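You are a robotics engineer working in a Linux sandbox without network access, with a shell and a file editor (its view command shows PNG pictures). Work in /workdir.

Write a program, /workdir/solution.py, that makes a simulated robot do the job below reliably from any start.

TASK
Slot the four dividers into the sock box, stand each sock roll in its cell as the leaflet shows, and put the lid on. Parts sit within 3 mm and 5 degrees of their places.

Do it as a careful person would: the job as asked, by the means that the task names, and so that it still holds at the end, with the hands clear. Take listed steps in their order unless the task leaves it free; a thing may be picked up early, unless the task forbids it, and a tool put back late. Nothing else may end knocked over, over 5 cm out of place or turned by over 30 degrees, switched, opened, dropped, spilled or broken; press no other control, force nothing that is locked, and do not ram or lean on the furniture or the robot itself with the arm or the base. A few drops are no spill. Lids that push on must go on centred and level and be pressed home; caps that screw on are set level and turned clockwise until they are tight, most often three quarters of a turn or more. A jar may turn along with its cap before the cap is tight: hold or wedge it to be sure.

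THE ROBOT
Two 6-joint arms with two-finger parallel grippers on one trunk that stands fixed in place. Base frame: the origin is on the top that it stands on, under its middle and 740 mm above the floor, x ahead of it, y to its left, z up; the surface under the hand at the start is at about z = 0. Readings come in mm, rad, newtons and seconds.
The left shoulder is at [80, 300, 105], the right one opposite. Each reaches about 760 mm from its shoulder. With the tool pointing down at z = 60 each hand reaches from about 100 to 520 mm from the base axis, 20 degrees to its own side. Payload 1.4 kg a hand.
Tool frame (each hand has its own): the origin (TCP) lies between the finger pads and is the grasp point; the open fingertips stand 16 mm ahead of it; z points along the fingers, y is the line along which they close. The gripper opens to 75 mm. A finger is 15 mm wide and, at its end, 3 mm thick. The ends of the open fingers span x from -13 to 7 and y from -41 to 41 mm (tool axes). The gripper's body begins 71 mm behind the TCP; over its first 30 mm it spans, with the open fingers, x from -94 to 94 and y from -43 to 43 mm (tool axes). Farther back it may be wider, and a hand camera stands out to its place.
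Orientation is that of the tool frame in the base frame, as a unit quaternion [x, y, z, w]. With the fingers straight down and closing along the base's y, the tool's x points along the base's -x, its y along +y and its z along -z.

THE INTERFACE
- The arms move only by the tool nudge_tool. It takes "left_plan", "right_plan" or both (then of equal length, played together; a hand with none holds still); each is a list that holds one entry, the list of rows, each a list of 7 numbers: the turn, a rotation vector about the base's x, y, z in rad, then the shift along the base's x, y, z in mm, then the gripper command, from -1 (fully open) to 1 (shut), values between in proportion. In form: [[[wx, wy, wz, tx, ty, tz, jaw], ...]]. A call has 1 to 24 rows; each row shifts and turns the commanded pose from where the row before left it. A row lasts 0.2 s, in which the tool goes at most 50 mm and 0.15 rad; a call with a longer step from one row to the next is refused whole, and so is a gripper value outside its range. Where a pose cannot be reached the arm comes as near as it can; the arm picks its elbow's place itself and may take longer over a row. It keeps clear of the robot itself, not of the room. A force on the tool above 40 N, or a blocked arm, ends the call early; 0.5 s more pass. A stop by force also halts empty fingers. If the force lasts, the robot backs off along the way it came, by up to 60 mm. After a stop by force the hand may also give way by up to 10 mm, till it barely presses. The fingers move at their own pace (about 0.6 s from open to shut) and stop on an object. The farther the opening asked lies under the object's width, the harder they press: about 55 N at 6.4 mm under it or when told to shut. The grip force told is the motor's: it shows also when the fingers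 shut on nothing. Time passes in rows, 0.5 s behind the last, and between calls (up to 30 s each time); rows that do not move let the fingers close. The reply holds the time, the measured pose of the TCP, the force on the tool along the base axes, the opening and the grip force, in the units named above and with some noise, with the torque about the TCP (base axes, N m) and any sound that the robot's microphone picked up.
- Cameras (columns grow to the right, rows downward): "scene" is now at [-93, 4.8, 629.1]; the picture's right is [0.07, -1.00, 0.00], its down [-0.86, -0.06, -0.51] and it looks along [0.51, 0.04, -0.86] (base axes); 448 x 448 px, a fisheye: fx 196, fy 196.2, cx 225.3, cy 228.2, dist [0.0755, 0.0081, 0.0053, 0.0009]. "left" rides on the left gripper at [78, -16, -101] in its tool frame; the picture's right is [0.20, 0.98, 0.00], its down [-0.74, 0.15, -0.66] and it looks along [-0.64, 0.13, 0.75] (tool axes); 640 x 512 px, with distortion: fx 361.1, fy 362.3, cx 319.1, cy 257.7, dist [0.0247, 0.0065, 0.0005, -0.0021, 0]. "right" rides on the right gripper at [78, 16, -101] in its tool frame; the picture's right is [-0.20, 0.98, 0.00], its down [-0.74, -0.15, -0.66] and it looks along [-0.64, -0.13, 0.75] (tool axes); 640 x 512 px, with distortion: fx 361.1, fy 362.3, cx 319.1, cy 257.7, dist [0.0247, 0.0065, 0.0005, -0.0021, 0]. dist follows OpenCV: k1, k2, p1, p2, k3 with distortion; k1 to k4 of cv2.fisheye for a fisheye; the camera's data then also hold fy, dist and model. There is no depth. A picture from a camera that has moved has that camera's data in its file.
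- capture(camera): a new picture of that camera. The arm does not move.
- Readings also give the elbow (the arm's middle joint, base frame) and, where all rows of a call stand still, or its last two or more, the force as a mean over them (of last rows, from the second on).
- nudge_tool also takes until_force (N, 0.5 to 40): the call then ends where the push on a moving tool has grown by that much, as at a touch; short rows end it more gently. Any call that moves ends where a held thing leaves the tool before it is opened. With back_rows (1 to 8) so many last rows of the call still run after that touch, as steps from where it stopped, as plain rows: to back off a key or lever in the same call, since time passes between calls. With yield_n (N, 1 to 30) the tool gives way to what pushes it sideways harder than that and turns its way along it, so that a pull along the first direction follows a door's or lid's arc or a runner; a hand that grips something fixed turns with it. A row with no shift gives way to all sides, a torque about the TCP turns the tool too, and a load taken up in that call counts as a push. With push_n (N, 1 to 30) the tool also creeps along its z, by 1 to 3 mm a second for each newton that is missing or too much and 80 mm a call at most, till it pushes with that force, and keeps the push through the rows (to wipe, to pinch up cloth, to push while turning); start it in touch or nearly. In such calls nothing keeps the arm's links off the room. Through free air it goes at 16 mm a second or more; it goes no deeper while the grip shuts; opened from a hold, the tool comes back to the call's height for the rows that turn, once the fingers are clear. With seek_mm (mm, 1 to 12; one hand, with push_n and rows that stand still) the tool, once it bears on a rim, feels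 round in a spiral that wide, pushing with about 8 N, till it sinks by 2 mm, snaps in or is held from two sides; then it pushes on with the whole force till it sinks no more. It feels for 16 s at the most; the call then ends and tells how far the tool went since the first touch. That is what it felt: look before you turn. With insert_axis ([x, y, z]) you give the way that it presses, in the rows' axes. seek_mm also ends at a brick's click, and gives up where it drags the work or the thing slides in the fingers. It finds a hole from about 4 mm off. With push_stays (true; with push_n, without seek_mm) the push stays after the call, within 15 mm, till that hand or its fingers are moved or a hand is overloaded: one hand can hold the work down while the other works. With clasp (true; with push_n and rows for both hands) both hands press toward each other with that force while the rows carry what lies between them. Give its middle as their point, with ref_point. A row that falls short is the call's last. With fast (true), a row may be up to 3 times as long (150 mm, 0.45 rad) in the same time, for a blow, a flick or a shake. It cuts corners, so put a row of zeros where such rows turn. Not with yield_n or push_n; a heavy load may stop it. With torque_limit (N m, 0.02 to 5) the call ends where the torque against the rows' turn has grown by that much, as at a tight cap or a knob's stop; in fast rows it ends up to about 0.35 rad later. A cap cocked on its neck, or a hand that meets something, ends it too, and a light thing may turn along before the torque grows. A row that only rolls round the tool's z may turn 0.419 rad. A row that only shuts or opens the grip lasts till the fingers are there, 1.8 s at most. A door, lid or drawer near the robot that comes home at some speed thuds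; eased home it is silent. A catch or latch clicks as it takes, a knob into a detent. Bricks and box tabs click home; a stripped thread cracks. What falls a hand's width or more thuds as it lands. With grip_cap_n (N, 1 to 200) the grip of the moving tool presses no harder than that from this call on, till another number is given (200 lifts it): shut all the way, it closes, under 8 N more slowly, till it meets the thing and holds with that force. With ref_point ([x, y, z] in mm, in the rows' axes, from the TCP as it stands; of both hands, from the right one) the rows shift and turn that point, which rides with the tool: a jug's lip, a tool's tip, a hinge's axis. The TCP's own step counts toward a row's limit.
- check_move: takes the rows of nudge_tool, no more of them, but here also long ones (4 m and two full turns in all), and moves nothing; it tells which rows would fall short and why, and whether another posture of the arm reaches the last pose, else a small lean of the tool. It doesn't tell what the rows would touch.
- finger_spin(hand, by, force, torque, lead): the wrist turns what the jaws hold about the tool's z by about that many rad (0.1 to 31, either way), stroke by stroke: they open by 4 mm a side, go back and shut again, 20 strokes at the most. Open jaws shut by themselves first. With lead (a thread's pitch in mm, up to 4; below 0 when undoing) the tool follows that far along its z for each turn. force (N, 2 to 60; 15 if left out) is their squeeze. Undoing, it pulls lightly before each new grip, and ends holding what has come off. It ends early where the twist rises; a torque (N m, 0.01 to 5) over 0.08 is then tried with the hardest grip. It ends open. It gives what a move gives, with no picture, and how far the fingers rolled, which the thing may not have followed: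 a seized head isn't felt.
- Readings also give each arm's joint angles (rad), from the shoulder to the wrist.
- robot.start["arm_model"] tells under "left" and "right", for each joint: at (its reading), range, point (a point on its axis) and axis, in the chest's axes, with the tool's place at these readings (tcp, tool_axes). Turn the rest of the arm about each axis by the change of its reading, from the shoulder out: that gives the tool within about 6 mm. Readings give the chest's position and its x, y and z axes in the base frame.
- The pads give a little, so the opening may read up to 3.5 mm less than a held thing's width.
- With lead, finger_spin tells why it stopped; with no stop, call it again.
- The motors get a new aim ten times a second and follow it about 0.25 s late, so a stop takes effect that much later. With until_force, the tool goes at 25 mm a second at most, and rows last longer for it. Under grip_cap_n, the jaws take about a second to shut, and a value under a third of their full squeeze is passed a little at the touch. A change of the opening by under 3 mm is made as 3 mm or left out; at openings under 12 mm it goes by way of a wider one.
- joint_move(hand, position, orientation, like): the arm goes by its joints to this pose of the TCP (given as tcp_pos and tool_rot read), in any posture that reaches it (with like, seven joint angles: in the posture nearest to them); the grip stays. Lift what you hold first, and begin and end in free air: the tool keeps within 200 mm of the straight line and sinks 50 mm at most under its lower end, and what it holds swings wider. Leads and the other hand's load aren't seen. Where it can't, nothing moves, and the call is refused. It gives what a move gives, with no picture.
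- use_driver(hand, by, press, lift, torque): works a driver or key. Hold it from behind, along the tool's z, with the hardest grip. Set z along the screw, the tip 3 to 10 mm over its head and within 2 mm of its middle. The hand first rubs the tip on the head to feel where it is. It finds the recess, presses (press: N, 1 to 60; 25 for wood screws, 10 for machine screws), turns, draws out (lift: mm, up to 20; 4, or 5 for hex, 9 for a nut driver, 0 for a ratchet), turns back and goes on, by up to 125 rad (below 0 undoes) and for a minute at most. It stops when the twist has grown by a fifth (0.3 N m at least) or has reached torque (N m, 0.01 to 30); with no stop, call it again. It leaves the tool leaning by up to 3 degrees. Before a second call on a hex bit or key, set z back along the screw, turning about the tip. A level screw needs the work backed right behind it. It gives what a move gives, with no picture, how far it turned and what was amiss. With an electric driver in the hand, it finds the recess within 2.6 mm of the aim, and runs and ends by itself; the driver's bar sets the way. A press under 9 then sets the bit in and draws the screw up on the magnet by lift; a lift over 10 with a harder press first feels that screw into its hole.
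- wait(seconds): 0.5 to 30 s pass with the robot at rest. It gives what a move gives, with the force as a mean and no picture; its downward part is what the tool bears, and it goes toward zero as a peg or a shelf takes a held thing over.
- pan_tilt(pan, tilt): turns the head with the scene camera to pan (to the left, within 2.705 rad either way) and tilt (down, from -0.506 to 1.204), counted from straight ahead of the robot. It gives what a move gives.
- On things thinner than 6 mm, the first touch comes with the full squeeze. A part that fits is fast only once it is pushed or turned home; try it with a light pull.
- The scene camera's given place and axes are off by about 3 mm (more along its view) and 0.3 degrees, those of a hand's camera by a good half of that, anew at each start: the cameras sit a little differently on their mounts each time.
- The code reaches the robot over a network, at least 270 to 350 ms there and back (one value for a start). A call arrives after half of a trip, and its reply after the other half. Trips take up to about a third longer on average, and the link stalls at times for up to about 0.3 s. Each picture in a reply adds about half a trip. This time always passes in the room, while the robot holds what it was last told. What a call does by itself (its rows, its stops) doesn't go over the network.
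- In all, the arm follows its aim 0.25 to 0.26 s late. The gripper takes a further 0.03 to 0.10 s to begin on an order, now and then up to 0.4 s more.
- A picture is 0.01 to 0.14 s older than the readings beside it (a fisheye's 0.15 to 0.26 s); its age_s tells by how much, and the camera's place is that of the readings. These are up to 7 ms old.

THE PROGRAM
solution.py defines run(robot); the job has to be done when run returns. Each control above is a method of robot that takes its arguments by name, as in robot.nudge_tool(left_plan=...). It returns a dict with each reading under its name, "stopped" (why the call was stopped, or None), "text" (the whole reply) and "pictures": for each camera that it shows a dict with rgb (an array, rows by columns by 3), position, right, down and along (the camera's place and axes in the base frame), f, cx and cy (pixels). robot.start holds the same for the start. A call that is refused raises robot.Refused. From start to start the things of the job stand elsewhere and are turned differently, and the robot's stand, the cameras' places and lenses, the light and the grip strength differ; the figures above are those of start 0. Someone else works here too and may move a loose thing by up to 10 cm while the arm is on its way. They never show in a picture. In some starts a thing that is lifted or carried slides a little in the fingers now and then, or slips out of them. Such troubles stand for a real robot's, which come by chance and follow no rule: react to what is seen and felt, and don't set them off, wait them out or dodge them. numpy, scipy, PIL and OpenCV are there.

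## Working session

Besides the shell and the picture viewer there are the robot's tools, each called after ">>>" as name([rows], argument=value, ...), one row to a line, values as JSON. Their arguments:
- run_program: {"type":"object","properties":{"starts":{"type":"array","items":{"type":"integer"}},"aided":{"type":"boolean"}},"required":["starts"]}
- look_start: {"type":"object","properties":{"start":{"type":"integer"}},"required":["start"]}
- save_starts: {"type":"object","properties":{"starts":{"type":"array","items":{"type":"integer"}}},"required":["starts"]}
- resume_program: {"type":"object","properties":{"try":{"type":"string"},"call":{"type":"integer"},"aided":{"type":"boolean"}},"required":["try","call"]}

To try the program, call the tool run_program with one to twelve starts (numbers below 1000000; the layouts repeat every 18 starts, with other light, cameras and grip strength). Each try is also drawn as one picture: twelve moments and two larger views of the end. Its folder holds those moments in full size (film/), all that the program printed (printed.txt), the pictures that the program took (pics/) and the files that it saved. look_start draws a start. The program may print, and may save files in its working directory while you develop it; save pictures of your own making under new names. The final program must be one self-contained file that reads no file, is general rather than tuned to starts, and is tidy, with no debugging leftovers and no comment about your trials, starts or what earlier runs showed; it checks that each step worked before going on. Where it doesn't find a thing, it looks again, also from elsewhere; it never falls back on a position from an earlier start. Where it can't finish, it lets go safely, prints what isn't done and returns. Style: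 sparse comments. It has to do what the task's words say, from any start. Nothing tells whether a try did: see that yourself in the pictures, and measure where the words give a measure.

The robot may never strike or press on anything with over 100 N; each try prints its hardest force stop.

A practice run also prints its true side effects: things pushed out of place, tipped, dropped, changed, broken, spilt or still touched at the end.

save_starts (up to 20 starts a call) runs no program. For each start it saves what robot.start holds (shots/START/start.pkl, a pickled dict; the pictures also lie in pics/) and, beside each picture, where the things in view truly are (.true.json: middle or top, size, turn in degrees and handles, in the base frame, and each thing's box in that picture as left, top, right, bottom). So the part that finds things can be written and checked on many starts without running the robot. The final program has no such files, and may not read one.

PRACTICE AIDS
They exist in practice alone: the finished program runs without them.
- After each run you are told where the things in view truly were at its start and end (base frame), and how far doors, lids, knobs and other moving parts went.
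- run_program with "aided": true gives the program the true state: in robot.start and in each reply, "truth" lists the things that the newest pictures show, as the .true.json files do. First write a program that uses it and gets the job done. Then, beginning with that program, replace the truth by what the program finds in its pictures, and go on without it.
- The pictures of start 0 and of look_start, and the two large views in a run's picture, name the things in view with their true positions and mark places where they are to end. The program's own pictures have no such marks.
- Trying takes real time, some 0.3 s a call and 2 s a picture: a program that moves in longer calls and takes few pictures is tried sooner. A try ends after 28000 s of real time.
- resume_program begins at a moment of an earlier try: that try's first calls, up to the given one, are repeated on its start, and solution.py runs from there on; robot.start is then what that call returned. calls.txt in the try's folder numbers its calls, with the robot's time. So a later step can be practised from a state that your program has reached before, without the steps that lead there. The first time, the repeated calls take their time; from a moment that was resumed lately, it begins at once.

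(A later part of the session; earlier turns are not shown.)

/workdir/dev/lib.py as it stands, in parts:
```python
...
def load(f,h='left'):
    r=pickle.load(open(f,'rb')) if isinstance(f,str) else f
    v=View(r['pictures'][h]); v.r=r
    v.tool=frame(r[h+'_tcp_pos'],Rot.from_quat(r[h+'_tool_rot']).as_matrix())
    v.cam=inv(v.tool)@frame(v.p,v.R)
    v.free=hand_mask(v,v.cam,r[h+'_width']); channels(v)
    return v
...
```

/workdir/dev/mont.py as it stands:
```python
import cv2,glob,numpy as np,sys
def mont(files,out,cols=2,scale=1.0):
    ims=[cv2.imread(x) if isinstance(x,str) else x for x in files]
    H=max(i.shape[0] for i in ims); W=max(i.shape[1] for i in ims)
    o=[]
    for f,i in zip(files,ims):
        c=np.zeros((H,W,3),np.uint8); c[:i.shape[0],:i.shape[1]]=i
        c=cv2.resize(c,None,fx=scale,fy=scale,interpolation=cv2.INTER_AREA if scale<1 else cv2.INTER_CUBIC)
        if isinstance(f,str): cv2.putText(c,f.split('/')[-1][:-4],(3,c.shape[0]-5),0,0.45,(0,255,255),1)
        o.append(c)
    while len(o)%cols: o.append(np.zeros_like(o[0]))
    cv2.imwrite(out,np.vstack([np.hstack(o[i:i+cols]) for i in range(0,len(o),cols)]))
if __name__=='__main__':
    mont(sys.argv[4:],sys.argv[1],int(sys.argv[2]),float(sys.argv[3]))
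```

View /workdir/runs/051_start160/film.png

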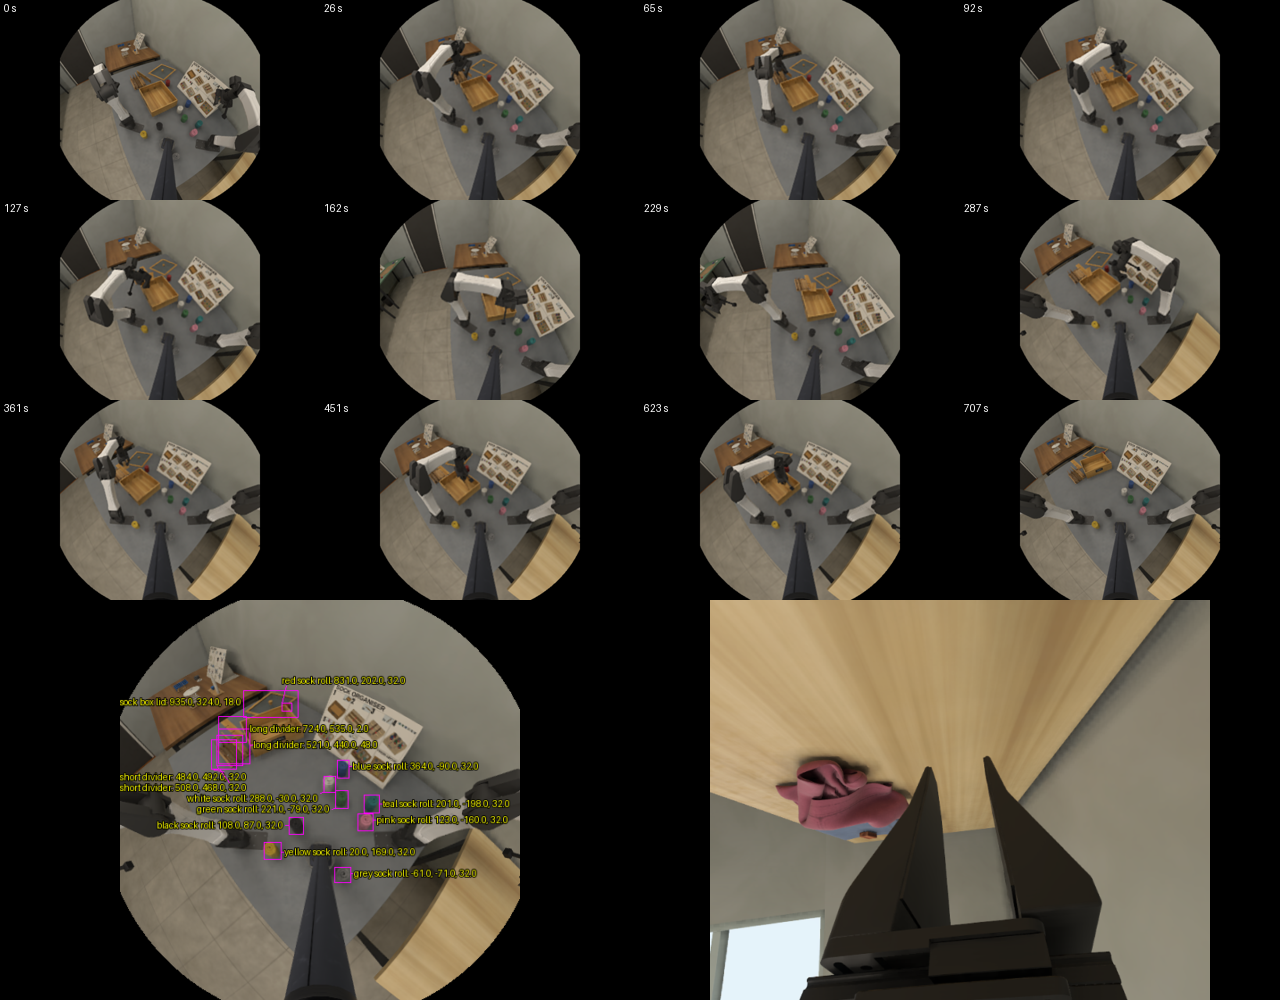

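```bash
cd /workdir && cat dev/dbg.py dev/r1.py && sed -n '/TRACE 94/,/TROUBLE 247/p' runs/051_start160/log.txt | cut -c1-200 | head -70
```

```text
import sys as _sys, copy as _copy, traceback as _tb
np.set_printoptions(precision=1, suppress=True, linewidth=220)
_os.makedirs('dbg', exist_ok=True)
_LOG = open('log.txt', 'w')
def log(*a):
    print(*a, file=_LOG); _LOG.flush()
def _where(k=2):
    f, out = _sys._getframe(k), []
    while f is not None:
        if f.f_code.co_name in ('slot', 'slotted', 'stands', 'cover', 'covers', 'take', 'calibrate', 'read_leaflet', 'find_dividers', 'find_rolls', 'carry', 'drag', 'pick_lid', 'recover', 'lift', 'grasp', 'relay', 'withdraw', 'rescue', 'trace', 'landings', 'take_lying', 'hand_over', 'retake'): out.append('%s:%d' % (f.f_code.co_name, f.f_lineno))
        f = f.f_back
    return '/'.join(out[::-1])
def _dump(job, name, light=False, **extra):
    def plain(o, drop=()): return {k: v for k, v in o.__dict__.items() if k not in ('robot', 'edges', 'kin', 'held', 'arms', 'parts', 'left', 'right', 'fixtures', 'fix', 'stand') + drop}
    S = dict(job=plain(job, ('top', 'hints', 'unseen') if light else ()), things=[(type(t).__name__, plain(t)) for t in job.parts], fixtures=[s.__dict__ for s in job.fixtures],
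             arms=[(plain(a, ('reply',) if light else ()), a.kin.__dict__, job.parts.index(a.held) if a.held in job.parts else None) for a in job.arms], **extra)
    try: _pickle.dump(S, open(name, 'wb'))
    except Exception as e: log('DUMP FAILED', e)
def _restore(name, robot):
    S = _pickle.load(open(name, 'rb'))
    def make(c, d):
        o = c.__new__(c); o.__dict__.update(d); return o
    job = make(Job, S['job']); job.robot = robot; job.fixtures = [make(Solid, d) for d in S['fixtures']]
    job.parts = [make(globals()[c], d) for c, d in S['things']]
    for t in job.parts:
        if isinstance(t, Divider): t.edges = Divider(t.name, t.T).edges
    job.arms = []
    for d, k, h in S['arms']:
        a = make(Arm, d); a.kin = make(Kinematics, k); a.robot = robot; a.stand = [post(a.kin.base, 61, 120), block(frame(a.kin.base - Y * 50 * a.side), [45, 61], 48)]; a.__dict__.setdefault("barred", []); a.held = None if h is None else job.parts[h]; job.arms.append(a)
    job.left, job.right = job.arms
    return job, S
_views = []
_U = np.array([DEG] * 3 + [1] * 3)
def _draw():
    while _views:
        n, tag, v = _views.pop(0)
        im = (255 * (np.clip(v.rgb[..., ::-1], 0, 255) / 255) ** 0.8).astype(np.uint8).copy()
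        for k, f in enumerate(getattr(v, 'fits', [])):
            if hasattr(f, 'uv'):
                for u, hh, vv in zip(f.uv, f.hit, f.free):
                    if vv: cv2.circle(im, tuple(int(x) for x in u.round()), 1, ((0, 255, 0) if f.model is box_edges else (255, 255, 0)) if hh else (0, 0, 255), -1)
        for r in getattr(v, 'rolls', []): cv2.circle(im, tuple(int(x) for x in v.project(r.T[:3, 3] + Z * ROLL_H)), 3, (255, 0, 255), -1)
        cv2.putText(im, '%d %s' % (n, tag), (5, 500), 0, 0.6, (255, 255, 255), 2)
        cv2.imwrite('dbg/%03d.jpg' % n, im)
_fit = Fit.__init__
def _dbg_fit(f, view, model, *a, **k):
    _fit(f, view, model, *a, **k); f.model = model
    view.__dict__.setdefault('fits', []).append(f)
    if _QUIET: view.fits.pop()
    elif model is not box_edges and not view.fisheye:
        log('     fit %s: hits %d share %.2f strain %.1f d' % (_where(), f.hits, f.share, f.strain), getattr(f, 'd', np.zeros(6)) / _U, 'sd', np.sqrt(np.diag(f.C)) / _U)
Fit.__init__ = _dbg_fit
_look, _alook = Job.look, Arm.look
def _dbg_alook(self, *a):
    self._v = v = _alook(self, *a); return v
def _dbg_look(self, arm, *a, **k):
    _draw()
    n, tag = self.robot._n + 1, _where()
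    _dump(self, 'dbg/%03d.pkl' % n, True, tag=tag, hand=arm.name)
    before = arm.pose()
    Arm.look = _dbg_alook
    try: return _look(self, arm, *a, **k)
    finally:
        v = arm.__dict__.pop('_v', None)
        if v:
            _views.append((n, tag, v)); f = (getattr(v, 'fits', None) or [None])[0]
            log('%3d %-5s %-30s' % (n, arm.name, tag), 'box %s hits %3d share %.2f strain %4.1f' % ('ok' if f.good else '--', f.hits, f.share, f.strain) if f else '', 'moved', (arm.pose() - before)[:3, 3], 'tcp', arm.pose()[:3, 3], 'w %.1f' % arm.width, 'rolls', len(self.loose(Roll)))
Job.look = _dbg_look
_settle = Arm.settle
def _dbg_settle(self, goal, *a, **k):
    n = self.robot._n; e0 = untwist(inv(self.pose()) @ goal)
    _settle(self, goal, *a, **k)
    log('     settle %s calls %d from' % (_where(), self.robot._n - n), e0 / _U, 'to', untwist(inv(self.pose()) @ goal) / _U, 'F', self.force)
Arm.settle = _dbg_settle
_glide = Arm.glide
def _dbg_glide(self, goal, *a, **k):
    _glide(self, goal, *a, **k)
    log('     glide %d %s z %.1f left' % (self.robot._n, _where(), goal[2, 3]), untwist(inv(self.pose()) @ goal) / _U, 'F', self.force)
Arm.glide = _dbg_glide
_sink = Arm.sink
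def _dbg_sink(self, *a, **k):
    r = _sink(self, *a, **k); log('     sink %s left %.1f' % (_where(), r), 'F', self.force); return r
Arm.sink = _dbg_sink
_choose = Job.choose
def _dbg_choose(self, arm, thing, *a, **k):
    t0 = _time.process_time(); r = _choose(self, arm, thing, *a, **k)
    if r[1] is None: log('     choose', arm.name, thing, thing.T[:3, 3], 'none')
    else:
        def yl(T): return '(yaw %.0f lean %.0f)' % (np.arctan2(-T[0, 1], T[1, 1]) / DEG, np.arccos(np.clip(-T[2, 2], -1, 1)) / DEG)
        log('     choose', arm.name, thing, thing.T[:3, 3], 'cost %.0f' % r[0], r[1][:3, 3], yl(thing.T @ r[1]), yl(r[2] @ r[1]), 't %.1f' % (_time.process_time() - t0))
    return r
Job.choose = _dbg_choose
def _wrap_check(name):
    f = getattr(Job, name)
    def g(self, arm, part):
        r = f(self, arm, part); e = untwist(inv(self.box @ part.seat) @ part.T) / _U
        log('CHECK', self.robot._n, part, r, (part.T - self.box @ part.seat)[:3, 3], e[:3]); return r
    setattr(Job, name, g)
for _n in ('slotted', 'stands', 'covers'): _wrap_check(_n)
_complain = Job.complain
def _dbg_complain(self, t):
    _complain(self, t); _draw(); _dump(self, 'dbg/trouble_%03d.pkl_' % self.robot._n)
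    log('TROUBLE', self.robot._n, repr(t), '/'.join('%s:%d' % (f.name, f.lineno) for f in _tb.extract_tb(t.__traceback__) if 'dbg' not in f.name))
Job.complain = _dbg_complain
def checkpoint(job, step):
    _draw(); _dump(job, 'cp_%03d.pkl' % job.robot._n, step=step); log('CHECKPOINT call', job.robot._n, 'step', step, 'cpu %.0f' % _time.process_time())
_search = Arm.search
def _dbg_search(self, a, b, free):
    t0 = _time.process_time()
    try: r = None; r = _search(self, a, b, free); return r
    finally: log('SEARCH', _where(), self.name, a, b, 'vias', r and len(r), 'cpu %.1f' % (_time.process_time() - t0))
Arm.search = _dbg_search
_QUIET = []
_trace = Job.trace
def _dbg_trace(self, arm, part):
    t0, T0 = _time.process_time(), part.T
    _view = Job.view
    def view(*a, **k):
        _QUIET.clear(); v = _view(*a, **k); _QUIET.append(1); return v
    Job.view = view
    try: _trace(self, arm, part)
    finally:
        Job.view = _view; _QUIET.clear()
        name = {'Lid': 'lid', 'Divider': part.name + ' divider', 'Roll': part.name + ' sock'}[type(part).__name__]
        true = [(t['centre'], t['yaw'], t['tilt']) for t in arm.reply.get('truth') or [] if name in t['name']]
        half = {'Lid': 17.5, 'Divider': 24, 'Roll': 32}[type(part).__name__]
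        log('TRACE', self.robot._n, part, 'from', T0[:3, 3], '%.0f' % (yaw_of(T0) / DEG), 'to', apply(part.T, Z * half), 'yaw %.1f tilt %.1f' % (yaw_of(part.T) / DEG, np.arccos(min(part.T[2, 2], 1)) / DEG), 'true', true, 'cpu %.1f' % (_time.process_time() - t0))
Job.trace = _dbg_trace
_DROP = dict(rows=None)
_send = Arm.send
def _dbg_send(self, aims):
    if not self.held or _DROP['rows'] is None or self.opening > 0: return _send(self, aims)
    j = _DROP['rows']; _DROP['rows'] -= len(aims)
    if j >= len(aims): return _send(self, aims)
    _DROP['rows'] = None
    rows = []
    for k, T in enumerate(self.kin.chain(aims[:j + 3])[0]):
        turn, shift = rotvec(T[:3, :3] @ self.sent[:3, :3].T).round(4), (T - self.sent)[:3, 3].round(1)
        self.sent = frame(self.sent[:3, 3] + shift, rot(turn) @ self.sent[:3, :3])
        rows.append([*turn.tolist(), *shift.tolist(), float(1 - (self.held.width + 14) * (k >= j) / 37.5)])
    self.aim = aims[:j + 3][-1]
    rows += [[0] * 6 + rows[-1][6:]] * 3 + [[0] * 6 + [1]] * 5
    for part in (rows[:-20], rows[-20:]):
        for i in range(0, len(part), 24): self.read(self.robot.nudge_tool(**{self.name + '_plan': [part[i:i + 24]]}))
    log('DROP', self.robot._n, self.held, _where(), 'w', self.width, 'step %.0f' % np.linalg.norm(rows[min(j, len(rows) - 1)][3:6]), (self.pose() @ self.hold)[:3, 3])
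    raise Trouble('forced drop')
Arm.send = _dbg_send

def run(robot):
    robot = Recorder(robot)
    opt = eval(open('/workdir/dev/opt.txt').read())
    dice = np.random.default_rng(int(np.sum(robot.start['pictures']['scene']['rgb'])) if robot.start['pictures'].get('scene') else 0)
    if opt.get('resume'):
        job, S = _restore(opt['resume'], robot); first = opt.get('step', S.get('step'))
        for a in job.arms: a.read(robot.start)
        for p in job.parts: p.__dict__.setdefault('fallen', None)
        if 'trouble' in opt['resume']:
            job.setbacks = 1
            for a in job.arms: job.recover(a, True)
            job.survey()
    else: job, first = Job(robot), -1
    if first >= 0 or job.attempt(job.read_leaflet):
        log(job.plan)
        rolls = [(Roll, name, cell) for name, cell in zip(job.plan, CELLS)]
        for k, step in enumerate(SLOTS + rolls + rolls + [COVER]):
            if k >= first and k in opt.get('steps', range(99)):
                checkpoint(job, k)
                if k in opt.get('drops', ()): _DROP['rows'] = int(dice.integers(*{Divider: opt.get('rows', (40, 75)), Roll: (8, 45), Lid: (8, 36)}[step[0]]))
                if not job.attempt(job.assemble, *step) and (job.left.held or job.right.held or not job.seated(step[2]) or job.seated(step[2]).fallen is not None): log('GIVEN UP'); print('GIVEN UP', k); break
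    checkpoint(job, 99)
    for arm in job.arms: job.withdraw(arm)
    print('checked', sum(p.checked for p in job.parts), 'calls', robot._n); _draw()
TRACE 94 long divider from [525.2 289.6  64.2] 24 to [540.  310.6  46.8] yaw 24.4 tilt 98.2 true [([520.0, 307.0, 53.0], -156.0, 98), ([620.0, 423.0, 2.0], -135.0, 90)] cpu 8.6
     choose left long divider [392.9 156.8   6. ] cost 38 [-71.8   0.   38.6] (yaw 45 lean 10) (yaw 45 lean 10) t 0.1
 99 right calibrate:1245                 box ok hits 251 share 0.83 strain  7.3 moved [ 18.8 -15.5  -7.1] tcp [274.8  24.9 173.7] w 75.0 rolls 3
101 right calibrate:1245                 box ok hits 255 share 0.83 strain  1.9 moved [-1.7  0.4  2.4] tcp [332.3  10.  174.8] w 75.0 rolls 4
103 right calibrate:1245                 box ok hits 300 share 0.90 strain  1.9 moved [ 1.4 -0.2 -1.7] tcp [213.1  72.9 195.5] w 75.0 rolls 4
SEARCH take_lying:1495 right [1.3 0.4 1.  1.4 1.9 0.9] [-2.2  0.2  1.3  0.9  1.6  0. ] vias 4 cpu 6.6
108 left  take_lying:1495                box ok hits 109 share 0.77 strain  0.5 moved [ 0.1 -0.2  0.3] tcp [427.  244.  159.6] w 75.0 rolls 4
     fit take_lying:1496: hits 179 share 0.79 strain 3.9 d [ 3.   0.3  0.2 -3.4 -0.   3.9] sd [0.6 0.1 0.1 1.3 0.6 0.2]
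     glide 112 take_lying:1509 z 103.7 left [ 0.2 -0.1 -0.  -0.8 -0.1 -1.3] F [12.6 -0.3  3.2]
     settle take_lying:1509 calls 1 from [ 0.2 -0.1 -0.  -0.8 -0.1 -1.3] to [ 0.2 -0.1 -0.  -0.7 -0.1 -1.2] F [10.3 -0.7  2.3]
     settle take_lying:1509 calls 0 from [-0.1 -0.1  0.1 -0.1  0.3 -0.6] to [-0.1 -0.1  0.1 -0.1  0.3 -0.6] F [ 8.3 -0.4  2.1]
     glide 115 take_lying:1510 z 70.7 left [ 0.1 -0.  -0.1  0.5 -0.5 -0.1] F [ 6.3 -0.5  2.2]
     glide 116 take_lying:1510 z 68.7 left [-0.1 -0.1 -0.   0.4  0.9  0.9] F [ 4.5 -0.1  1.5]
     glide 117 take_lying:1510 z 66.7 left [ 0.1 -0.1 -0.1  0.4 -0.5  0.1] F [ 6.6 -0.8  2.1]
     glide 118 take_lying:1510 z 64.7 left [-0.1 -0.1 -0.  -1.5  0.6 -1.4] F [-0.9  0.  -2.1]
     glide 119 take_lying:1510 z 62.7 left [ 0.1  0.2 -0.1  0.7 -0.3  0.6] F [-7.3 -0.6 -2.2]
     glide 120 take_lying:1510 z 60.7 left [ 0.  -0.2 -0.  -1.3  0.2 -2. ] F [ 8.6 -0.5  1.4]
     glide 121 take_lying:1510 z 58.7 left [-0.1 -0.2 -0.1 -1.4  0.7 -0.9] F [ 9.1 -0.2  2.1]
     glide 122 take_lying:1510 z 56.7 left [ 0.  -0.2 -0.2 -0.3 -0.7  0.1] F [-5.7 -1.1 -2.2]
     glide 123 take_lying:1510 z 54.7 left [-0.   0.1 -0.2 -0.5  0.2 -0.9] F [9.9 0.  0.6]
     glide 124 take_lying:1510 z 52.7 left [-0.1  0.4 -0.2  1.6  1.2  1.3] F [-8.   0.1 -1.9]
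     glide 125 take_lying:1510 z 50.7 left [-0.1 -0.  -0.1 -0.5  0.5 -0.6] F [-5.5  0.  -1.2]
     glide 126 take_lying:1510 z 48.7 left [ 0.   0.1 -0.  -0.1  0.5  0.3] F [ 2.4 -0.5  2.9]
     sink take_lying:1510 left -12.7 F [ 2.4 -0.5  2.9]
     glide 131 take_lying:1515 z 69.8 left [ 0.  -0.2  0.1 -1.3 -0.1 -2. ] F [-0.8 -0.4 -3.2]
SEARCH hand_over:1526 right [-2.2  0.2  1.3  0.9  1.6 -0. ] [ 0.7 -0.2  2.8 -1.2  1.   0.7] vias 4 cpu 3.1
137 right hand_over:1527                 box -- hits 106 share 0.55 strain  3.8 moved [-0.3  0.2  0.7] tcp [280.3   0.9 139.8] w 49.9 rolls 4
     fit hand_over:1529: hits 136 share 0.67 strain 9.3 d [-2.8  0.2  0.6  6.1 -5.3  8.9] sd [0.3 0.9 0.1 3.4 0.4 3. ]
     fit hand_over:1529: hits 165 share 0.81 strain 14.9 d [-3.1  2.9  0.4  9.7 -6.1  5.9] sd [0.2 0.7 0.1 1.9 0.3 2.2]
     fit hand_over:1529: hits 143 share 0.70 strain 16.2 d [-2.8  3.9  0.1 -6.1 -5.3  9. ] sd [0.3 0.6 0.1 3.5 0.3 1.9]
     fit hand_over:1529: hits 101 share 0.50 strain 12.1 d [-4.2 -0.9  0.8  1.1 -6.   7. ] sd [0.3 0.6 0.1 3.7 0.2 2.1]
     fit hand_over:1529: hits 117 share 0.58 strain 8.4 d [-2.6  1.5  0.4  1.1 -5.   9. ] sd [0.3 1.  0.1 4.8 0.3 2.4]
     glide 138 hand_over:1531 z 166.7 left [ 0.3  0.   0.2  0.7 -0.2  0.6] F [-3.8 -4.   0.3]
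     settle hand_over:1532 calls 1 from [ 0.3  0.   0.2  0.7 -0.2  0.6] to [ 0.2  0.   0.2  0.5 -0.4  0.3] F [-3.5 -4.6  0.5]
     glide 144 hand_over:1536 z 182.0 left [ 0.1 -0.3 -0.2 -0.2 -0.5 -0.6] F [ 0.6 -2.7 -3.9]
SEARCH hand_over:1524 left [ 0.  -0.6  2.4  0.6  0.7 -1.8] [-2.2  0.2  1.3  0.9  1.6  0. ] vias 2 cpu 0.3
150 left  hand_over:1527                 box ok hits 129 share 0.94 strain  1.3 moved [-0.4 -0.1 -1.2] tcp [344.  210.6 198.9] w 50.4 rolls 4
     fit hand_over:1529: hits 239 share 0.83 strain 3.5 d [ 0.5 -2.4  0.  -0.3 -0.2 -4.5] sd [0.1 0.2 0.  0.5 0.1 0.7]
     fit hand_over:1529: hits 236 share 0.82 strain 10.5 d [ 0.5 -2.3  0.  13.5 -0.2 -4.3] sd [0.1 0.2 0.  0.5 0.1 0.7]
     fit hand_over:1529: hits 256 share 0.89 strain 17.6 d [ 5.6 -1.3  0.1 -2.3  4.4 -7. ] sd [0.1 0.7 0.  1.7 0.1 2. ]
     fit hand_over:1529: hits 227 share 0.79 strain 6.4 d [ 0.4 -1.1  0.1  8.7  0.  -8.4] sd [0.1 0.3 0.  0.7 0.2 2. ]
     fit hand_over:1529: hits 184 share 0.92 strain 18.2 d [ 5.6 -1.9  0.1 -3.8  4.3 -5.7] sd [0.3 0.7 0.  1.8 0.2 1.9]
     glide 151 hand_over:1531 z 178.1 left [-0.3 -0.1 -0.1 -0.1  0.5 -0.1] F [0.  2.  1.9]
     settle hand_over:1532 calls 0 from [-0.3 -0.1 -0.1 -0.1  0.5 -0.1] to [-0.3 -0.1 -0.1 -0.1  0.5 -0.1] F [0.  2.  1.9]
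     glide 156 hand_over:1536 z 250.3 left [-0.2 -0.2  0.3 -1.1  0.7  0.4] F [ 1.3  2.4 -2.4]
SEARCH slot:1461 right [ 0.4 -0.4  2.1  0.4  0.7 -1.3] [-2.2  0.2  1.3  0.9  1.6  0. ] vias 4 cpu 2.3
160 left  slot:1462                      box ok hits  97 share 0.83 strain  0.1 moved [-0.1 -0.8  0.5] tcp [150.4  -8.  132.1] w 3.2 rolls 4
     fit slot:1462: hits 48 share 0.81 strain 3.3 d [-0.2 -1.1  0.1 -3.4 -0.9  0.2] sd [0.2 1.  0.2 0.5 0.3 2.3]
162 left  slot:1465                      box ok hits 162 share 0.96 strain  0.9 moved [ 0.4  0.2 -0.1] tcp [335.  123.5 135.5] w 3.2 rolls 4
     fit slot:1465: hits 48 share 0.80 strain 0.5 d [-0.1  0.   0.1 -0.5  0.2 -1.2] sd [0.2 1.2 0.2 0.6 0.3 2.4]
     glide 163 slot:1470 z 129.6 left [-0.1  0.1 -0.2 -0.5  0.7 -0.2] F [ 6.5 -3.4  2.5]
     glide 164 slot:1470 z 124.6 left [ 0.  -0.  -0.1 -0.6  0.1 -0.4] F [ 4.1 -2.7  1.8]
     glide 165 slot:1470 z 119.6 left [-0.1  0.   0.   0.2  0.7  0.9] F [ 2.2 -1.5  2.4]
     glide 166 slot:1470 z 115.0 left [-0.3 -0.2 -0.1 -0.5  0.1  2.5] F [ 4.  -0.3  8.4]
     sink slot:1470 left 77.8 F [ 4.  -0.3  8.4]
     glide 167 slot:1472 z 109.6 left [-0.3  0.1  0.2  1.1 -0.2  2.4] F [1.7 2.1 8.5]
     glide 168 slot:1473 z 109.6 left [  3.6   0.1  -2.9  -1.  -17.4   1.2] F [-5.2  6.8  4.8]
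     glide 169 slot:1459/lift:1358 z 109.6 left [-4.2  0.3  2.6  3.6 18.   0.2] F [ 5.9 -4.7  6.7]
     glide 170 slot:1459/lift:1359 z 126.8 left [ 0.8  1.  -2.   2.1 -3.5 -1.3] F [-3.   1.5 -3.8]
172 left  slot:1462                      box ok hits 140 share 0.82 strain  0.6 moved [0.4 0.  0.1] tcp [233.2  26.  133.4] w 3.2 rolls 4
     fit slot:1462: hits 44 share 0.81 strain 4.9 d [-0.2  3.2 -0.2  0.6 -0.4 -1.8] sd [0.2 1.2 0.2 0.6 0.4 2.5]
174 left  slot:1465                      box ok hits 163 share 0.94 strain  0.3 moved [-0.7 -0.3  0. ] tcp [331.1 121.1 132.5] w 3.2 rolls 4
     fit slot:1465: hits 42 share 0.76 strain 0.4 d [-0.1  0.2 -0.   0.   0.2 -1.5] sd [0.2 1.3 0.2 0.8 0.4 2.6]
     glide 175 slot:1470 z 127.6 left [ 0.1 -0.1  0.1  0.2 -0.1 -0.6] F [ 0.1 -1.8  2. ]
     glide 176 slot:1470 z 122.6 left [ 0.1 -0.1  0.  -0.   0.3  0.6] F [-0.9 -0.3  2.1]
     glide 177 slot:1470 z 117.7 left [-0.  -0.   0.  -0.5 -0.  -1.5] F [ 5.7 -3.5  2.5]
     glide 178 slot:1470 z 112.6 left [-0.4  0.  -0.  -0.2  0.1  1.6] F [ 1.7 -1.1  9.8]
     sink slot:1470 left 76.6 F [ 1.7 -1.1  9.8]
     glide 179 slot:1472 z 107.6 left [-0.3  0.2  0.   0.6  0.4  1.7] F [0.4 1.8 8.2]
     glide 180 slot:1473 z 107.6 left [  3.9   0.4  -3.2  -0.2 -18.4   0.7] F [-4.8  8.6  4.5]
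```

```bash
cd /workdir && ls runs/051_start160/dbg/*.jpg | tr '\n' ' ' | sed 's/runs.051_start160.dbg.//g'; echo; sed -n '/TROUBLE 240/,$p' runs/051_start160/log.txt | cut -c1-200 | head -40; python3 dev/mont.py /tmp/m.png 3 0.66 runs/051_start160/dbg/{032,043,108,137,150,162}.jpg
```

```text
009.jpg 011.jpg 013.jpg 015.jpg 018.jpg 020.jpg 022.jpg 024.jpg 026.jpg 048.jpg 050.jpg 059.jpg 061.jpg 070.jpg 072.jpg 077.jpg 086.jpg 088.jpg 090.jpg 092.jpg 094.jpg 099.jpg 101.jpg 103.jpg 108.jpg 137.jpg 150.jpg 160.jpg 162.jpg 172.jpg 174.jpg 184.jpg 186.jpg 196.jpg 198.jpg 208.jpg 210.jpg 220.jpg 222.jpg 232.jpg 234.jpg 246.jpg 254.jpg 262.jpg 269.jpg 
TROUBLE 240 Trouble('the long divider does not go into its place') attempt:1769/assemble:1744
     glide 242 recover:1755/lift:1358 z 104.3 left [-2.6  0.7  2.4  4.1 11.8 -0.8] F [ 4.8 -5.5  4.5]
     glide 243 recover:1755/lift:1359 z 120.6 left [-0.1  0.  -1.2 -0.7 -0.4  1. ] F [-0.3  1.6 -3.1]
246 left  recover:1758/carry:1384        box -- hits   0 share 0.00 strain  0.0 moved [0.1 0.8 0.6] tcp [489.4 352.3 135.3] w 5.8 rolls 4
TROUBLE 247 Trouble('left arm stopped: stopped in row 7 (left hand): the force on the tool passed its limit at 50 N (the readings are from after the stop); the commanded pose is now the measured one')
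     glide 249 recover:1755/lift:1359 z 121.0 left [ 0.1 -0.3  0.3 -1.4 -1.  -3.4] F [-5.6 -3.9 -3.7]
254 left  recover:1758/carry:1384        box -- hits   0 share 0.00 strain  0.0 moved [0. 0. 0.] tcp [502.6 361.9 132.2] w 5.8 rolls 4
TROUBLE 255 Trouble('left arm stopped: stopped in row 8 (left hand): the force on the tool passed its limit at 53 N (the readings are from after the stop); the commanded pose is now the measured one')
     glide 257 recover:1755/lift:1359 z 118.1 left [ 0.1 -0.3  0.4 -0.6 -0.3 -2.9] F [-4.9 -3.2 -4.3]
262 left  recover:1758/carry:1384        box -- hits   0 share 0.00 strain  0.0 moved [0. 0. 0.] tcp [504.4 361.4 131.8] w 6.0 rolls 4
TROUBLE 263 Trouble('left arm stopped: stopped in row 7 (left hand): the force on the tool passed its limit at 58 N (the readings are from after the stop); the commanded pose is now the measured one')
GIVEN UP
CHECKPOINT call 263 step 99 cpu 74
     glide 265 withdraw:1780/recover:1755/lift:1359 z 110.8 left [-0.8  0.3 -0.5  2.8  3.5  5.1] F [-1.6  0.5 -3.6]
269 left  withdraw:1780/recover:1758/carry:1384 box -- hits   0 share 0.00 strain  0.0 moved [0. 0. 0.] tcp [484.2 396.1 133. ] w 3.5 rolls 4
     glide 271 withdraw:1780/recover:1758/carry:1387 z 44.8 left [-0.3  1.4  0.3  6.  -0.2  4.1] F [-4.2  0.8  9.2]
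     sink withdraw:1780/recover:1758/carry:1387 left 8.4 F [-4.2  0.8  9.2]
     settle withdraw:1780/recover:1758/carry:1388 calls 8 from [-0.3  1.4  0.3  3.4 -0.2 -2.9] to [-0.1  0.4 -0.1  0.6  0.2 -0.2] F [4.4 0.9 2.6][ WARN:0@0.028] global loadsave.cpp:275 findDecoder imread_('runs/051_start160/dbg/032.jpg'): can't open/read file: check file path/integrity
[ WARN:0@0.028] global loadsave.cpp:275 findDecoder imread_('runs/051_start160/dbg/043.jpg'): can't open/read file: check file path/integrity
Traceback (most recent call last):
  File "/workdir/dev/mont.py", line 14, in <module>
    mont(sys.argv[4:],sys.argv[1],int(sys.argv[2]),float(sys.argv[3]))
    ~~~~^^^^^^^^^^^^^^^^^^^^^^^^^^^^^^^^^^^^^^^^^^^^^^^^^^^^^^^^^^^^^^
  File "/workdir/dev/mont.py", line 4, in mont
    H=max(i.shape[0] for i in ims); W=max(i.shape[1] for i in ims)
  File "/workdir/dev/mont.py", line 4, in <genexpr>
    H=max(i.shape[0] for i in ims); W=max(i.shape[1] for i in ims)
          ^^^^^^^
AttributeError: 'NoneType' object has no attribute 'shape'
```

```bash
cd /workdir && python3 dev/mont.py /tmp/m.png 3 0.66 runs/051_start160/dbg/{020,050,108,160,162,234}.jpg
```

```text
(no output)
```

View /tmp/m.png

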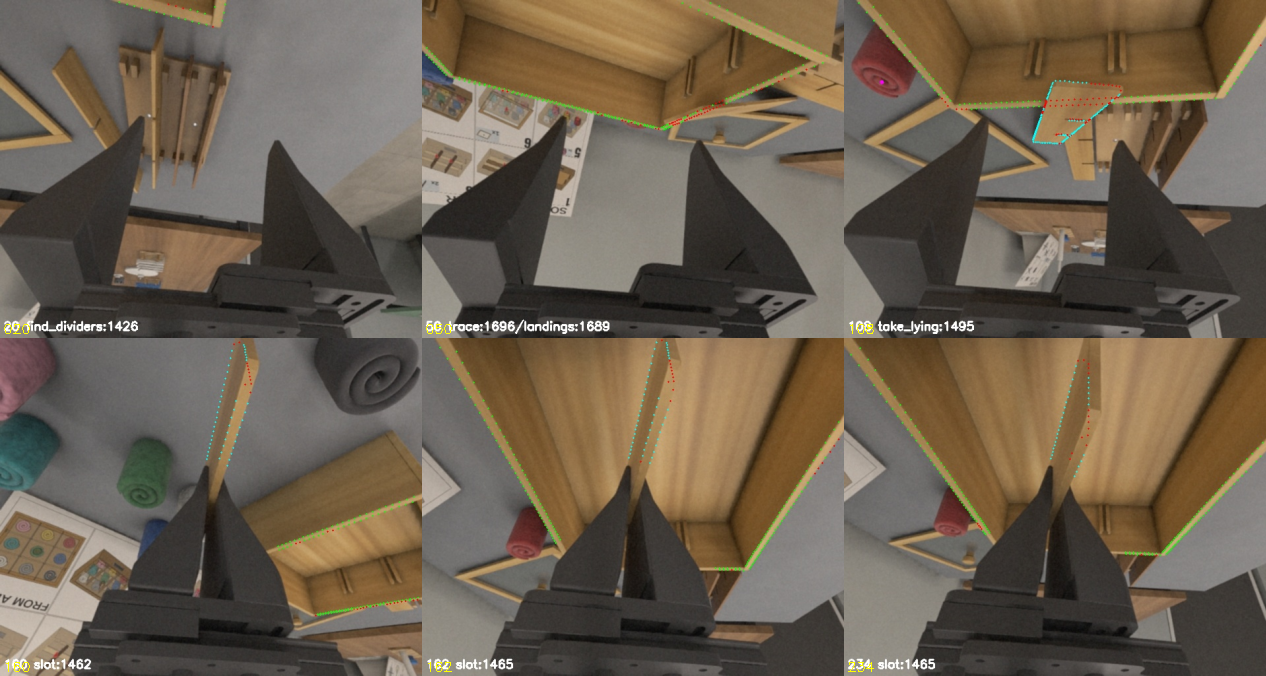

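```bash
cd /workdir && cat dev/rec.py | head -40; cat dev/fd.py | head -40
```

```text
import pickle as _pickle, os as _os, time as _time


class Recorder:
    def __init__(self, robot):
        self._robot, self._n = robot, 0
        self.start = robot.start
        self._f = open('rec.pkl', 'wb')
        self._put('start', {}, robot.start)

    def _put(self, name, kw, r):
        r = dict(r)
        r['pictures'] = {c: {k: v for k, v in p.items() if k != 'rgb'} for c, p in (r.get('pictures') or {}).items()}
        _pickle.dump((self._n, name, kw, r), self._f)
        self._f.flush()

    def note(self, what, **kw):
        _pickle.dump((self._n, 'note', dict(what=what, **kw), {}), self._f)
        self._f.flush()

    def __getattr__(self, name):
        f = getattr(self._robot, name)
        if not callable(f) or isinstance(f, type):
            return f

        def call(**kw):
            self._n += 1
            r = f(**kw)
            self._put(name, kw, r)
            return r
        return call


import resource as _res
try: _res.setrlimit(_res.RLIMIT_CPU, (900, 900))
except Exception: pass
exec(open('/workdir/dev/off.py').read())
def mkv(d):
    v=View.__new__(View); v.__dict__.update(d)
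    if 'table' in d: v.rgb=v.rgb.astype(np.float32); v.balance(d['table'])
    return v
def cases(match=''):
    for f in sorted(glob.glob('/tmp/fd_*'))+sorted(glob.glob('/tmp/ld_*')):
        if not any(m in f for m in match.split(',')): continue
        c=pickle.load(open(f,'rb'))
        if not isinstance(c,dict):
            tag,name,T,origin,box,tb,V,true=c
            if tag[:3] in ('046','047','048'): continue
            c=dict(tag=tag,name=name,T=T,box=box,tb=tb and (np.array(tb[0]),None),V=V,true=[true],others=[])
        c['V']=[mkv(v) for v in c['V']]
        c['off']=np.r_[c['box'][:2,3]-c['tb'][0][:2],0] if c['tb'] else np.zeros(3)
        c['true']=[t for t in c['true'] if c['name'] in t['name']]
        c['known']=border(c['box'],WALL,RIM)+[block(c['box'],BOX-WALL,FLOOR)]+[s for n,T,seated in c['others'] for s in (border(T,LID_BAR,LID_TOP) if n=='box' else Divider(n,T).solids())]
        yield c
def desc(B): return '%s yaw %4.0f tilt %3.0f pitch %3.0f'%(apply(B,Z*24).round(),yaw_of(B)/DEG,np.arccos(np.clip(B[2,2],-1,1))/DEG,np.arcsin(B[2,0])/DEG)
def right(c,B,flip=False):
    tilt=np.arccos(np.clip(B[2,2],-1,1))/DEG
    for t in c['true']:
        d=apply(B,Z*24)-c['off']-t['centre']
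        if np.linalg.norm(d)<16 and abs(wrap(yaw_of(B)/DEG-t['yaw'],180))<6 and min(abs(tilt-t['tilt']),abs(180-tilt-t['tilt']) if flip else 999)<18: return True
    return False
```

```bash
cd /workdir && cat > dev/t121.py <<'E'
import pickle,sys,glob,numpy as np
def recs(f):
    with open(f,'rb') as h:
        while True:
            try: yield pickle.load(h)
            except EOFError: return
for d in sorted(glob.glob('runs/0[3-9]*_start*')):
    try: R=list(recs(d+'/rec.pkl'))
    except Exception as e: continue
    out=[];first=None
    for n,name,kw,r in R:
        if r.get('left_width',75)<60: break
        for t in r.get('truth') or []:
            if 'divider' in t['name']:
                k=(t['name'][:5],round(t['centre'][2]),round(t['tilt']))
                if k[1]!=32 and k not in [o[1] for o in out]: out.append((n,k,t['centre']))
    if out: print(d,out)
E
python3 dev/t121.py
```

```text
runs/030_start34 [(0, ('long ', 24, 0), [613.0, 428.0, 24.0])]
runs/030_start41 [(0, ('long ', 24, 0), [132.0, 479.0, 24.0])]
runs/030_start51 [(0, ('long ', 24, 0), [157.0, 405.0, 24.0])]
runs/030_start52 [(0, ('long ', 24, 0), [613.0, 428.0, 24.0])]
runs/030_start53 [(0, ('long ', 24, 0), [327.0, 594.0, 24.0])]
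runs/030_start56 [(0, ('long ', 24, 0), [329.0, 642.0, 24.0])]
runs/033_start12 [(0, ('long ', 24, 0), [157.0, 491.0, 24.0])]
runs/033_start2 [(0, ('long ', 24, 0), [329.0, 642.0, 24.0])]
runs/034_start66 [(0, ('long ', 24, 0), [157.0, 491.0, 24.0])]
runs/034_start70 [(0, ('long ', 24, 0), [613.0, 428.0, 24.0])]
runs/034_start71 [(0, ('long ', 24, 0), [327.0, 594.0, 24.0])]
runs/034_start74 [(0, ('long ', 24, 0), [329.0, 642.0, 24.0])]
runs/034_start77 [(0, ('long ', 24, 0), [132.0, 479.0, 24.0])]
runs/034_start88 [(0, ('long ', 24, 0), [613.0, 428.0, 24.0])]
runs/035_start88 [(0, ('long ', 30, 0), [384.0, 155.0, 30.0]), (0, ('short', 30, 0), [327.0, 150.0, 30.0])]
runs/036_start72 [(0, ('long ', 24, 0), [343.0, 561.0, 24.0])]
runs/036_start73 [(0, ('long ', 24, 0), [324.0, 433.0, 24.0])]
runs/036_start75 [(0, ('long ', 24, 0), [169.0, 473.0, 24.0])]
runs/036_start76 [(0, ('long ', 24, 0), [351.0, 619.0, 24.0])]
runs/036_start78 [(0, ('long ', 24, 0), [169.0, 593.0, 24.0])]
runs/036_start80 [(0, ('long ', 24, 0), [338.0, 477.0, 24.0])]
runs/036_start81 [(0, ('long ', 24, 0), [157.0, 593.0, 24.0])]
runs/036_start82 [(0, ('long ', 24, 0), [330.0, 601.0, 24.0])]
runs/036_start83 [(0, ('long ', 24, 0), [346.0, 539.0, 24.0])]
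runs/036_start84 [(0, ('long ', 24, 0), [157.0, 491.0, 24.0])]
runs/036_start85 [(0, ('long ', 24, 0), [138.0, 542.0, 24.0])]
runs/037_start100 [(0, ('long ', 24, 0), [330.0, 601.0, 24.0])]
runs/037_start101 [(0, ('long ', 24, 0), [346.0, 539.0, 24.0])]
runs/037_start103 [(0, ('long ', 24, 0), [138.0, 542.0, 24.0])]
runs/037_start106 [(0, ('long ', 24, 0), [613.0, 428.0, 24.0])]
runs/037_start108 [(0, ('long ', 24, 0), [343.0, 561.0, 24.0])]
runs/037_start87 [(0, ('long ', 24, 0), [157.0, 405.0, 24.0])]
runs/037_start89 [(0, ('long ', 24, 0), [327.0, 594.0, 24.0])]
runs/037_start92 [(0, ('long ', 24, 0), [329.0, 642.0, 24.0])]
runs/037_start93 [(0, ('long ', 24, 0), [169.0, 473.0, 24.0])]
runs/037_start95 [(0, ('long ', 24, 0), [132.0, 479.0, 24.0])]
runs/037_start96 [(0, ('long ', 24, 0), [169.0, 593.0, 24.0])]
runs/040_start109 [(0, ('long ', 24, 0), [324.0, 433.0, 24.0])]
runs/040_start110 [(0, ('long ', 24, 0), [329.0, 642.0, 24.0])]
runs/040_start111 [(0, ('long ', 24, 0), [169.0, 473.0, 24.0])]
runs/040_start112 [(0, ('long ', 24, 0), [351.0, 619.0, 24.0])]
runs/040_start113 [(0, ('long ', 24, 0), [132.0, 479.0, 24.0])]
runs/040_start116 [(0, ('long ', 24, 0), [338.0, 477.0, 24.0])]
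runs/040_start117 [(0, ('long ', 24, 0), [157.0, 593.0, 24.0])]
runs/041_start118 [(0, ('long ', 24, 0), [330.0, 601.0, 24.0])]
runs/041_start119 [(0, ('long ', 24, 0), [346.0, 539.0, 24.0])]
runs/041_start120 [(0, ('long ', 24, 0), [157.0, 491.0, 24.0])]
runs/041_start121 [(0, ('long ', 24, 0), [138.0, 542.0, 24.0])]
runs/041_start123 [(0, ('long ', 24, 0), [157.0, 405.0, 24.0])]
runs/042_start125 [(0, ('long ', 24, 0), [327.0, 594.0, 24.0])]
runs/042_start126 [(0, ('long ', 24, 0), [343.0, 561.0, 24.0])]
runs/042_start127 [(0, ('long ', 24, 0), [324.0, 433.0, 24.0])]
runs/042_start128 [(0, ('long ', 24, 0), [329.0, 642.0, 24.0])]
runs/042_start129 [(0, ('long ', 24, 0), [169.0, 473.0, 24.0])]
runs/042_start130 [(0, ('long ', 24, 0), [351.0, 619.0, 24.0])]
runs/043_start131 [(0, ('long ', 24, 0), [132.0, 479.0, 24.0])]
runs/043_start132 [(0, ('long ', 24, 0), [169.0, 593.0, 24.0])]
runs/043_start134 [(0, ('long ', 24, 0), [338.0, 477.0, 24.0])]
runs/043_start135 [(0, ('long ', 24, 0), [157.0, 593.0, 24.0])]
runs/043_start136 [(0, ('long ', 24, 0), [330.0, 601.0, 24.0])]
runs/044_start137 [(0, ('long ', 24, 0), [346.0, 539.0, 24.0])]
runs/044_start138 [(0, ('long ', 24, 0), [157.0, 491.0, 24.0])]
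runs/044_start139 [(0, ('long ', 24, 0), [138.0, 542.0, 24.0])]
runs/044_start141 [(0, ('long ', 24, 0), [157.0, 405.0, 24.0])]
runs/044_start142 [(0, ('long ', 24, 0), [613.0, 428.0, 24.0])]
runs/044_start143 [(0, ('long ', 24, 0), [327.0, 594.0, 24.0])]
runs/044_start144 [(0, ('long ', 24, 0), [343.0, 561.0, 24.0])]
runs/044_start145 [(0, ('long ', 24, 0), [324.0, 433.0, 24.0])]
runs/044_start146 [(0, ('long ', 24, 0), [329.0, 642.0, 24.0])]
runs/044_start149 [(0, ('long ', 24, 0), [132.0, 479.0, 24.0])]
runs/044_start167 [(0, ('long ', 24, 0), [132.0, 479.0, 24.0])]
runs/049_start147 [(0, ('long ', 24, 0), [169.0, 473.0, 24.0])]
runs/049_start148 [(0, ('long ', 24, 0), [351.0, 619.0, 24.0])]
runs/049_start150 [(0, ('long ', 24, 0), [169.0, 593.0, 24.0])]
runs/049_start152 [(0, ('long ', 24, 0), [338.0, 477.0, 24.0])]
runs/049_start153 [(0, ('long ', 24, 0), [157.0, 593.0, 24.0])]
runs/049_start154 [(0, ('long ', 24, 0), [330.0, 601.0, 24.0])]
runs/049_start155 [(0, ('long ', 24, 0), [346.0, 539.0, 24.0])]
runs/049_start156 [(0, ('long ', 24, 0), [157.0, 491.0, 24.0])]
runs/049_start157 [(0, ('long ', 24, 0), [138.0, 542.0, 24.0])]
runs/049_start159 [(0, ('long ', 24, 0), [157.0, 405.0, 24.0])]
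runs/050_start160 [(0, ('long ', 24, 0), [613.0, 428.0, 24.0])]
runs/050_start161 [(0, ('long ', 24, 0), [327.0, 594.0, 24.0])]
runs/050_start162 [(0, ('long ', 24, 0), [343.0, 561.0, 24.0])]
runs/050_start163 [(0, ('long ', 24, 0), [324.0, 433.0, 24.0])]
runs/050_start164 [(0, ('long ', 24, 0), [329.0, 642.0, 24.0])]
runs/050_start165 [(0, ('long ', 24, 0), [169.0, 473.0, 24.0])]
runs/050_start166 [(0, ('long ', 24, 0), [351.0, 619.0, 24.0])]
runs/050_start168 [(0, ('long ', 24, 0), [169.0, 593.0, 24.0])]
runs/051_start160 [(0, ('long ', 24, 0), [613.0, 428.0, 24.0])]
runs/051_start161 [(0, ('long ', 24, 0), [327.0, 594.0, 24.0])]
runs/051_start162 [(0, ('long ', 24, 0), [343.0, 561.0, 24.0])]
runs/051_start163 [(0, ('long ', 24, 0), [324.0, 433.0, 24.0])]
runs/051_start165 [(0, ('long ', 24, 0), [169.0, 473.0, 24.0])]
runs/051_start166 [(0, ('long ', 24, 0), [351.0, 619.0, 24.0])]
```

```bash
cd /workdir && python3 dev/mont.py /tmp/m.png 2 1 runs/051_start160/dbg/{137,150,160,246}.jpg; cat > dev/t122.py <<'E'
import pickle,sys,glob,numpy as np
def recs(f):
    with open(f,'rb') as h:
        while True:
            try: yield pickle.load(h)
            except EOFError: return
a,b=int(sys.argv[2]),int(sys.argv[3])
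for n,name,kw,r in recs(sys.argv[1]+'/rec.pkl'):
    if a<=n<=b:
        tr=[(t['name'][:5],t['centre'],t['yaw'],t['tilt']) for t in r.get('truth') or [] if any(k in t['name'] for k in sys.argv[4].split(','))] if name=='capture' else ''
        print(n,name,r.get('left_width'),r.get('right_width'),r.get('left_tcp_pos'),r.get('left_wrist_force'),tr)
E
python3 dev/t122.py runs/051_start160 135 176 long | grep -v nudge; python3 dev/t122.py runs/051_start161 100 107 long;python3 dev/t122.py runs/051_start161 132 139 long
```

```text
137 capture None None None None [('long ', [350.0, 166.0, 162.0], 70.0, 43), ('long ', [620.0, 423.0, 2.0], -135.0, 90)]
150 capture None None None None [('long ', [372.0, 79.0, 191.0], 80.0, 52), ('long ', [620.0, 423.0, 2.0], -135.0, 90)]
160 capture None None None None [('long ', [200.0, -22.0, 118.0], 170.0, 2), ('long ', [620.0, 423.0, 2.0], -135.0, 90)]
162 capture None None None None [('long ', [376.0, 150.0, 121.0], -150.0, 0), ('long ', [620.0, 423.0, 2.0], -135.0, 90)]
172 capture None None None None [('long ', [282.0, 29.0, 114.0], -175.0, 5), ('long ', [620.0, 423.0, 2.0], -135.0, 90)]
174 capture None None None None [('long ', [372.0, 148.0, 116.0], -150.0, 3), ('long ', [620.0, 423.0, 2.0], -135.0, 90)]
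100 nudge_tool 67.8 75.0 [326.4, 475.5, 19.2] [2.5, 1.7, 11.1] 
101 nudge_tool 67.8 75.0 [325.0, 475.4, 18.2] [0.6, 0.2, 10.4] 
102 nudge_tool 68.0 75.0 [325.4, 475.0, 19.8] [-6.0, -5.6, -0.5] 
103 nudge_tool 0.0 75.0 [325.4, 474.2, 20.8] [3.3, 3.7, 2.1] 
104 nudge_tool 0.0 75.0 [325.5, 473.9, 20.9] [-0.4, -0.4, 1.1] 
105 nudge_tool 0.0 75.0 [325.5, 473.9, 20.9] [1.1, 0.8, 0.4] 
106 nudge_tool 0.0 75.0 [325.5, 473.9, 20.9] [0.4, -0.8, 0.7] 
107 nudge_tool 59.4 75.0 [326.2, 474.0, 20.9] [-4.2, -4.1, 0.7] 
132 nudge_tool 68.0 75.0 [331.8, 611.8, 25.9] [-0.4, -0.4, 4.8] 
133 nudge_tool 67.8 75.0 [330.9, 612.8, 25.8] [0.2, 0.8, 7.7] 
134 nudge_tool 68.0 75.0 [330.8, 613.1, 27.1] [-3.9, -6.6, -1.2] 
135 nudge_tool 0.0 75.0 [330.9, 613.0, 27.2] [1.4, 1.6, 1.2] 
136 nudge_tool 0.0 75.0 [331.2, 613.3, 28.0] [0.5, 0.9, 1.0] 
137 nudge_tool 0.0 75.0 [331.2, 613.3, 28.0] [0.5, 1.5, 0.0] 
138 nudge_tool 0.0 75.0 [331.2, 613.2, 28.0] [-2.4, -3.4, -1.1] 
139 nudge_tool 58.8 75.0 [331.3, 613.2, 28.1] [0.3, -0.3, -0.3] 
```

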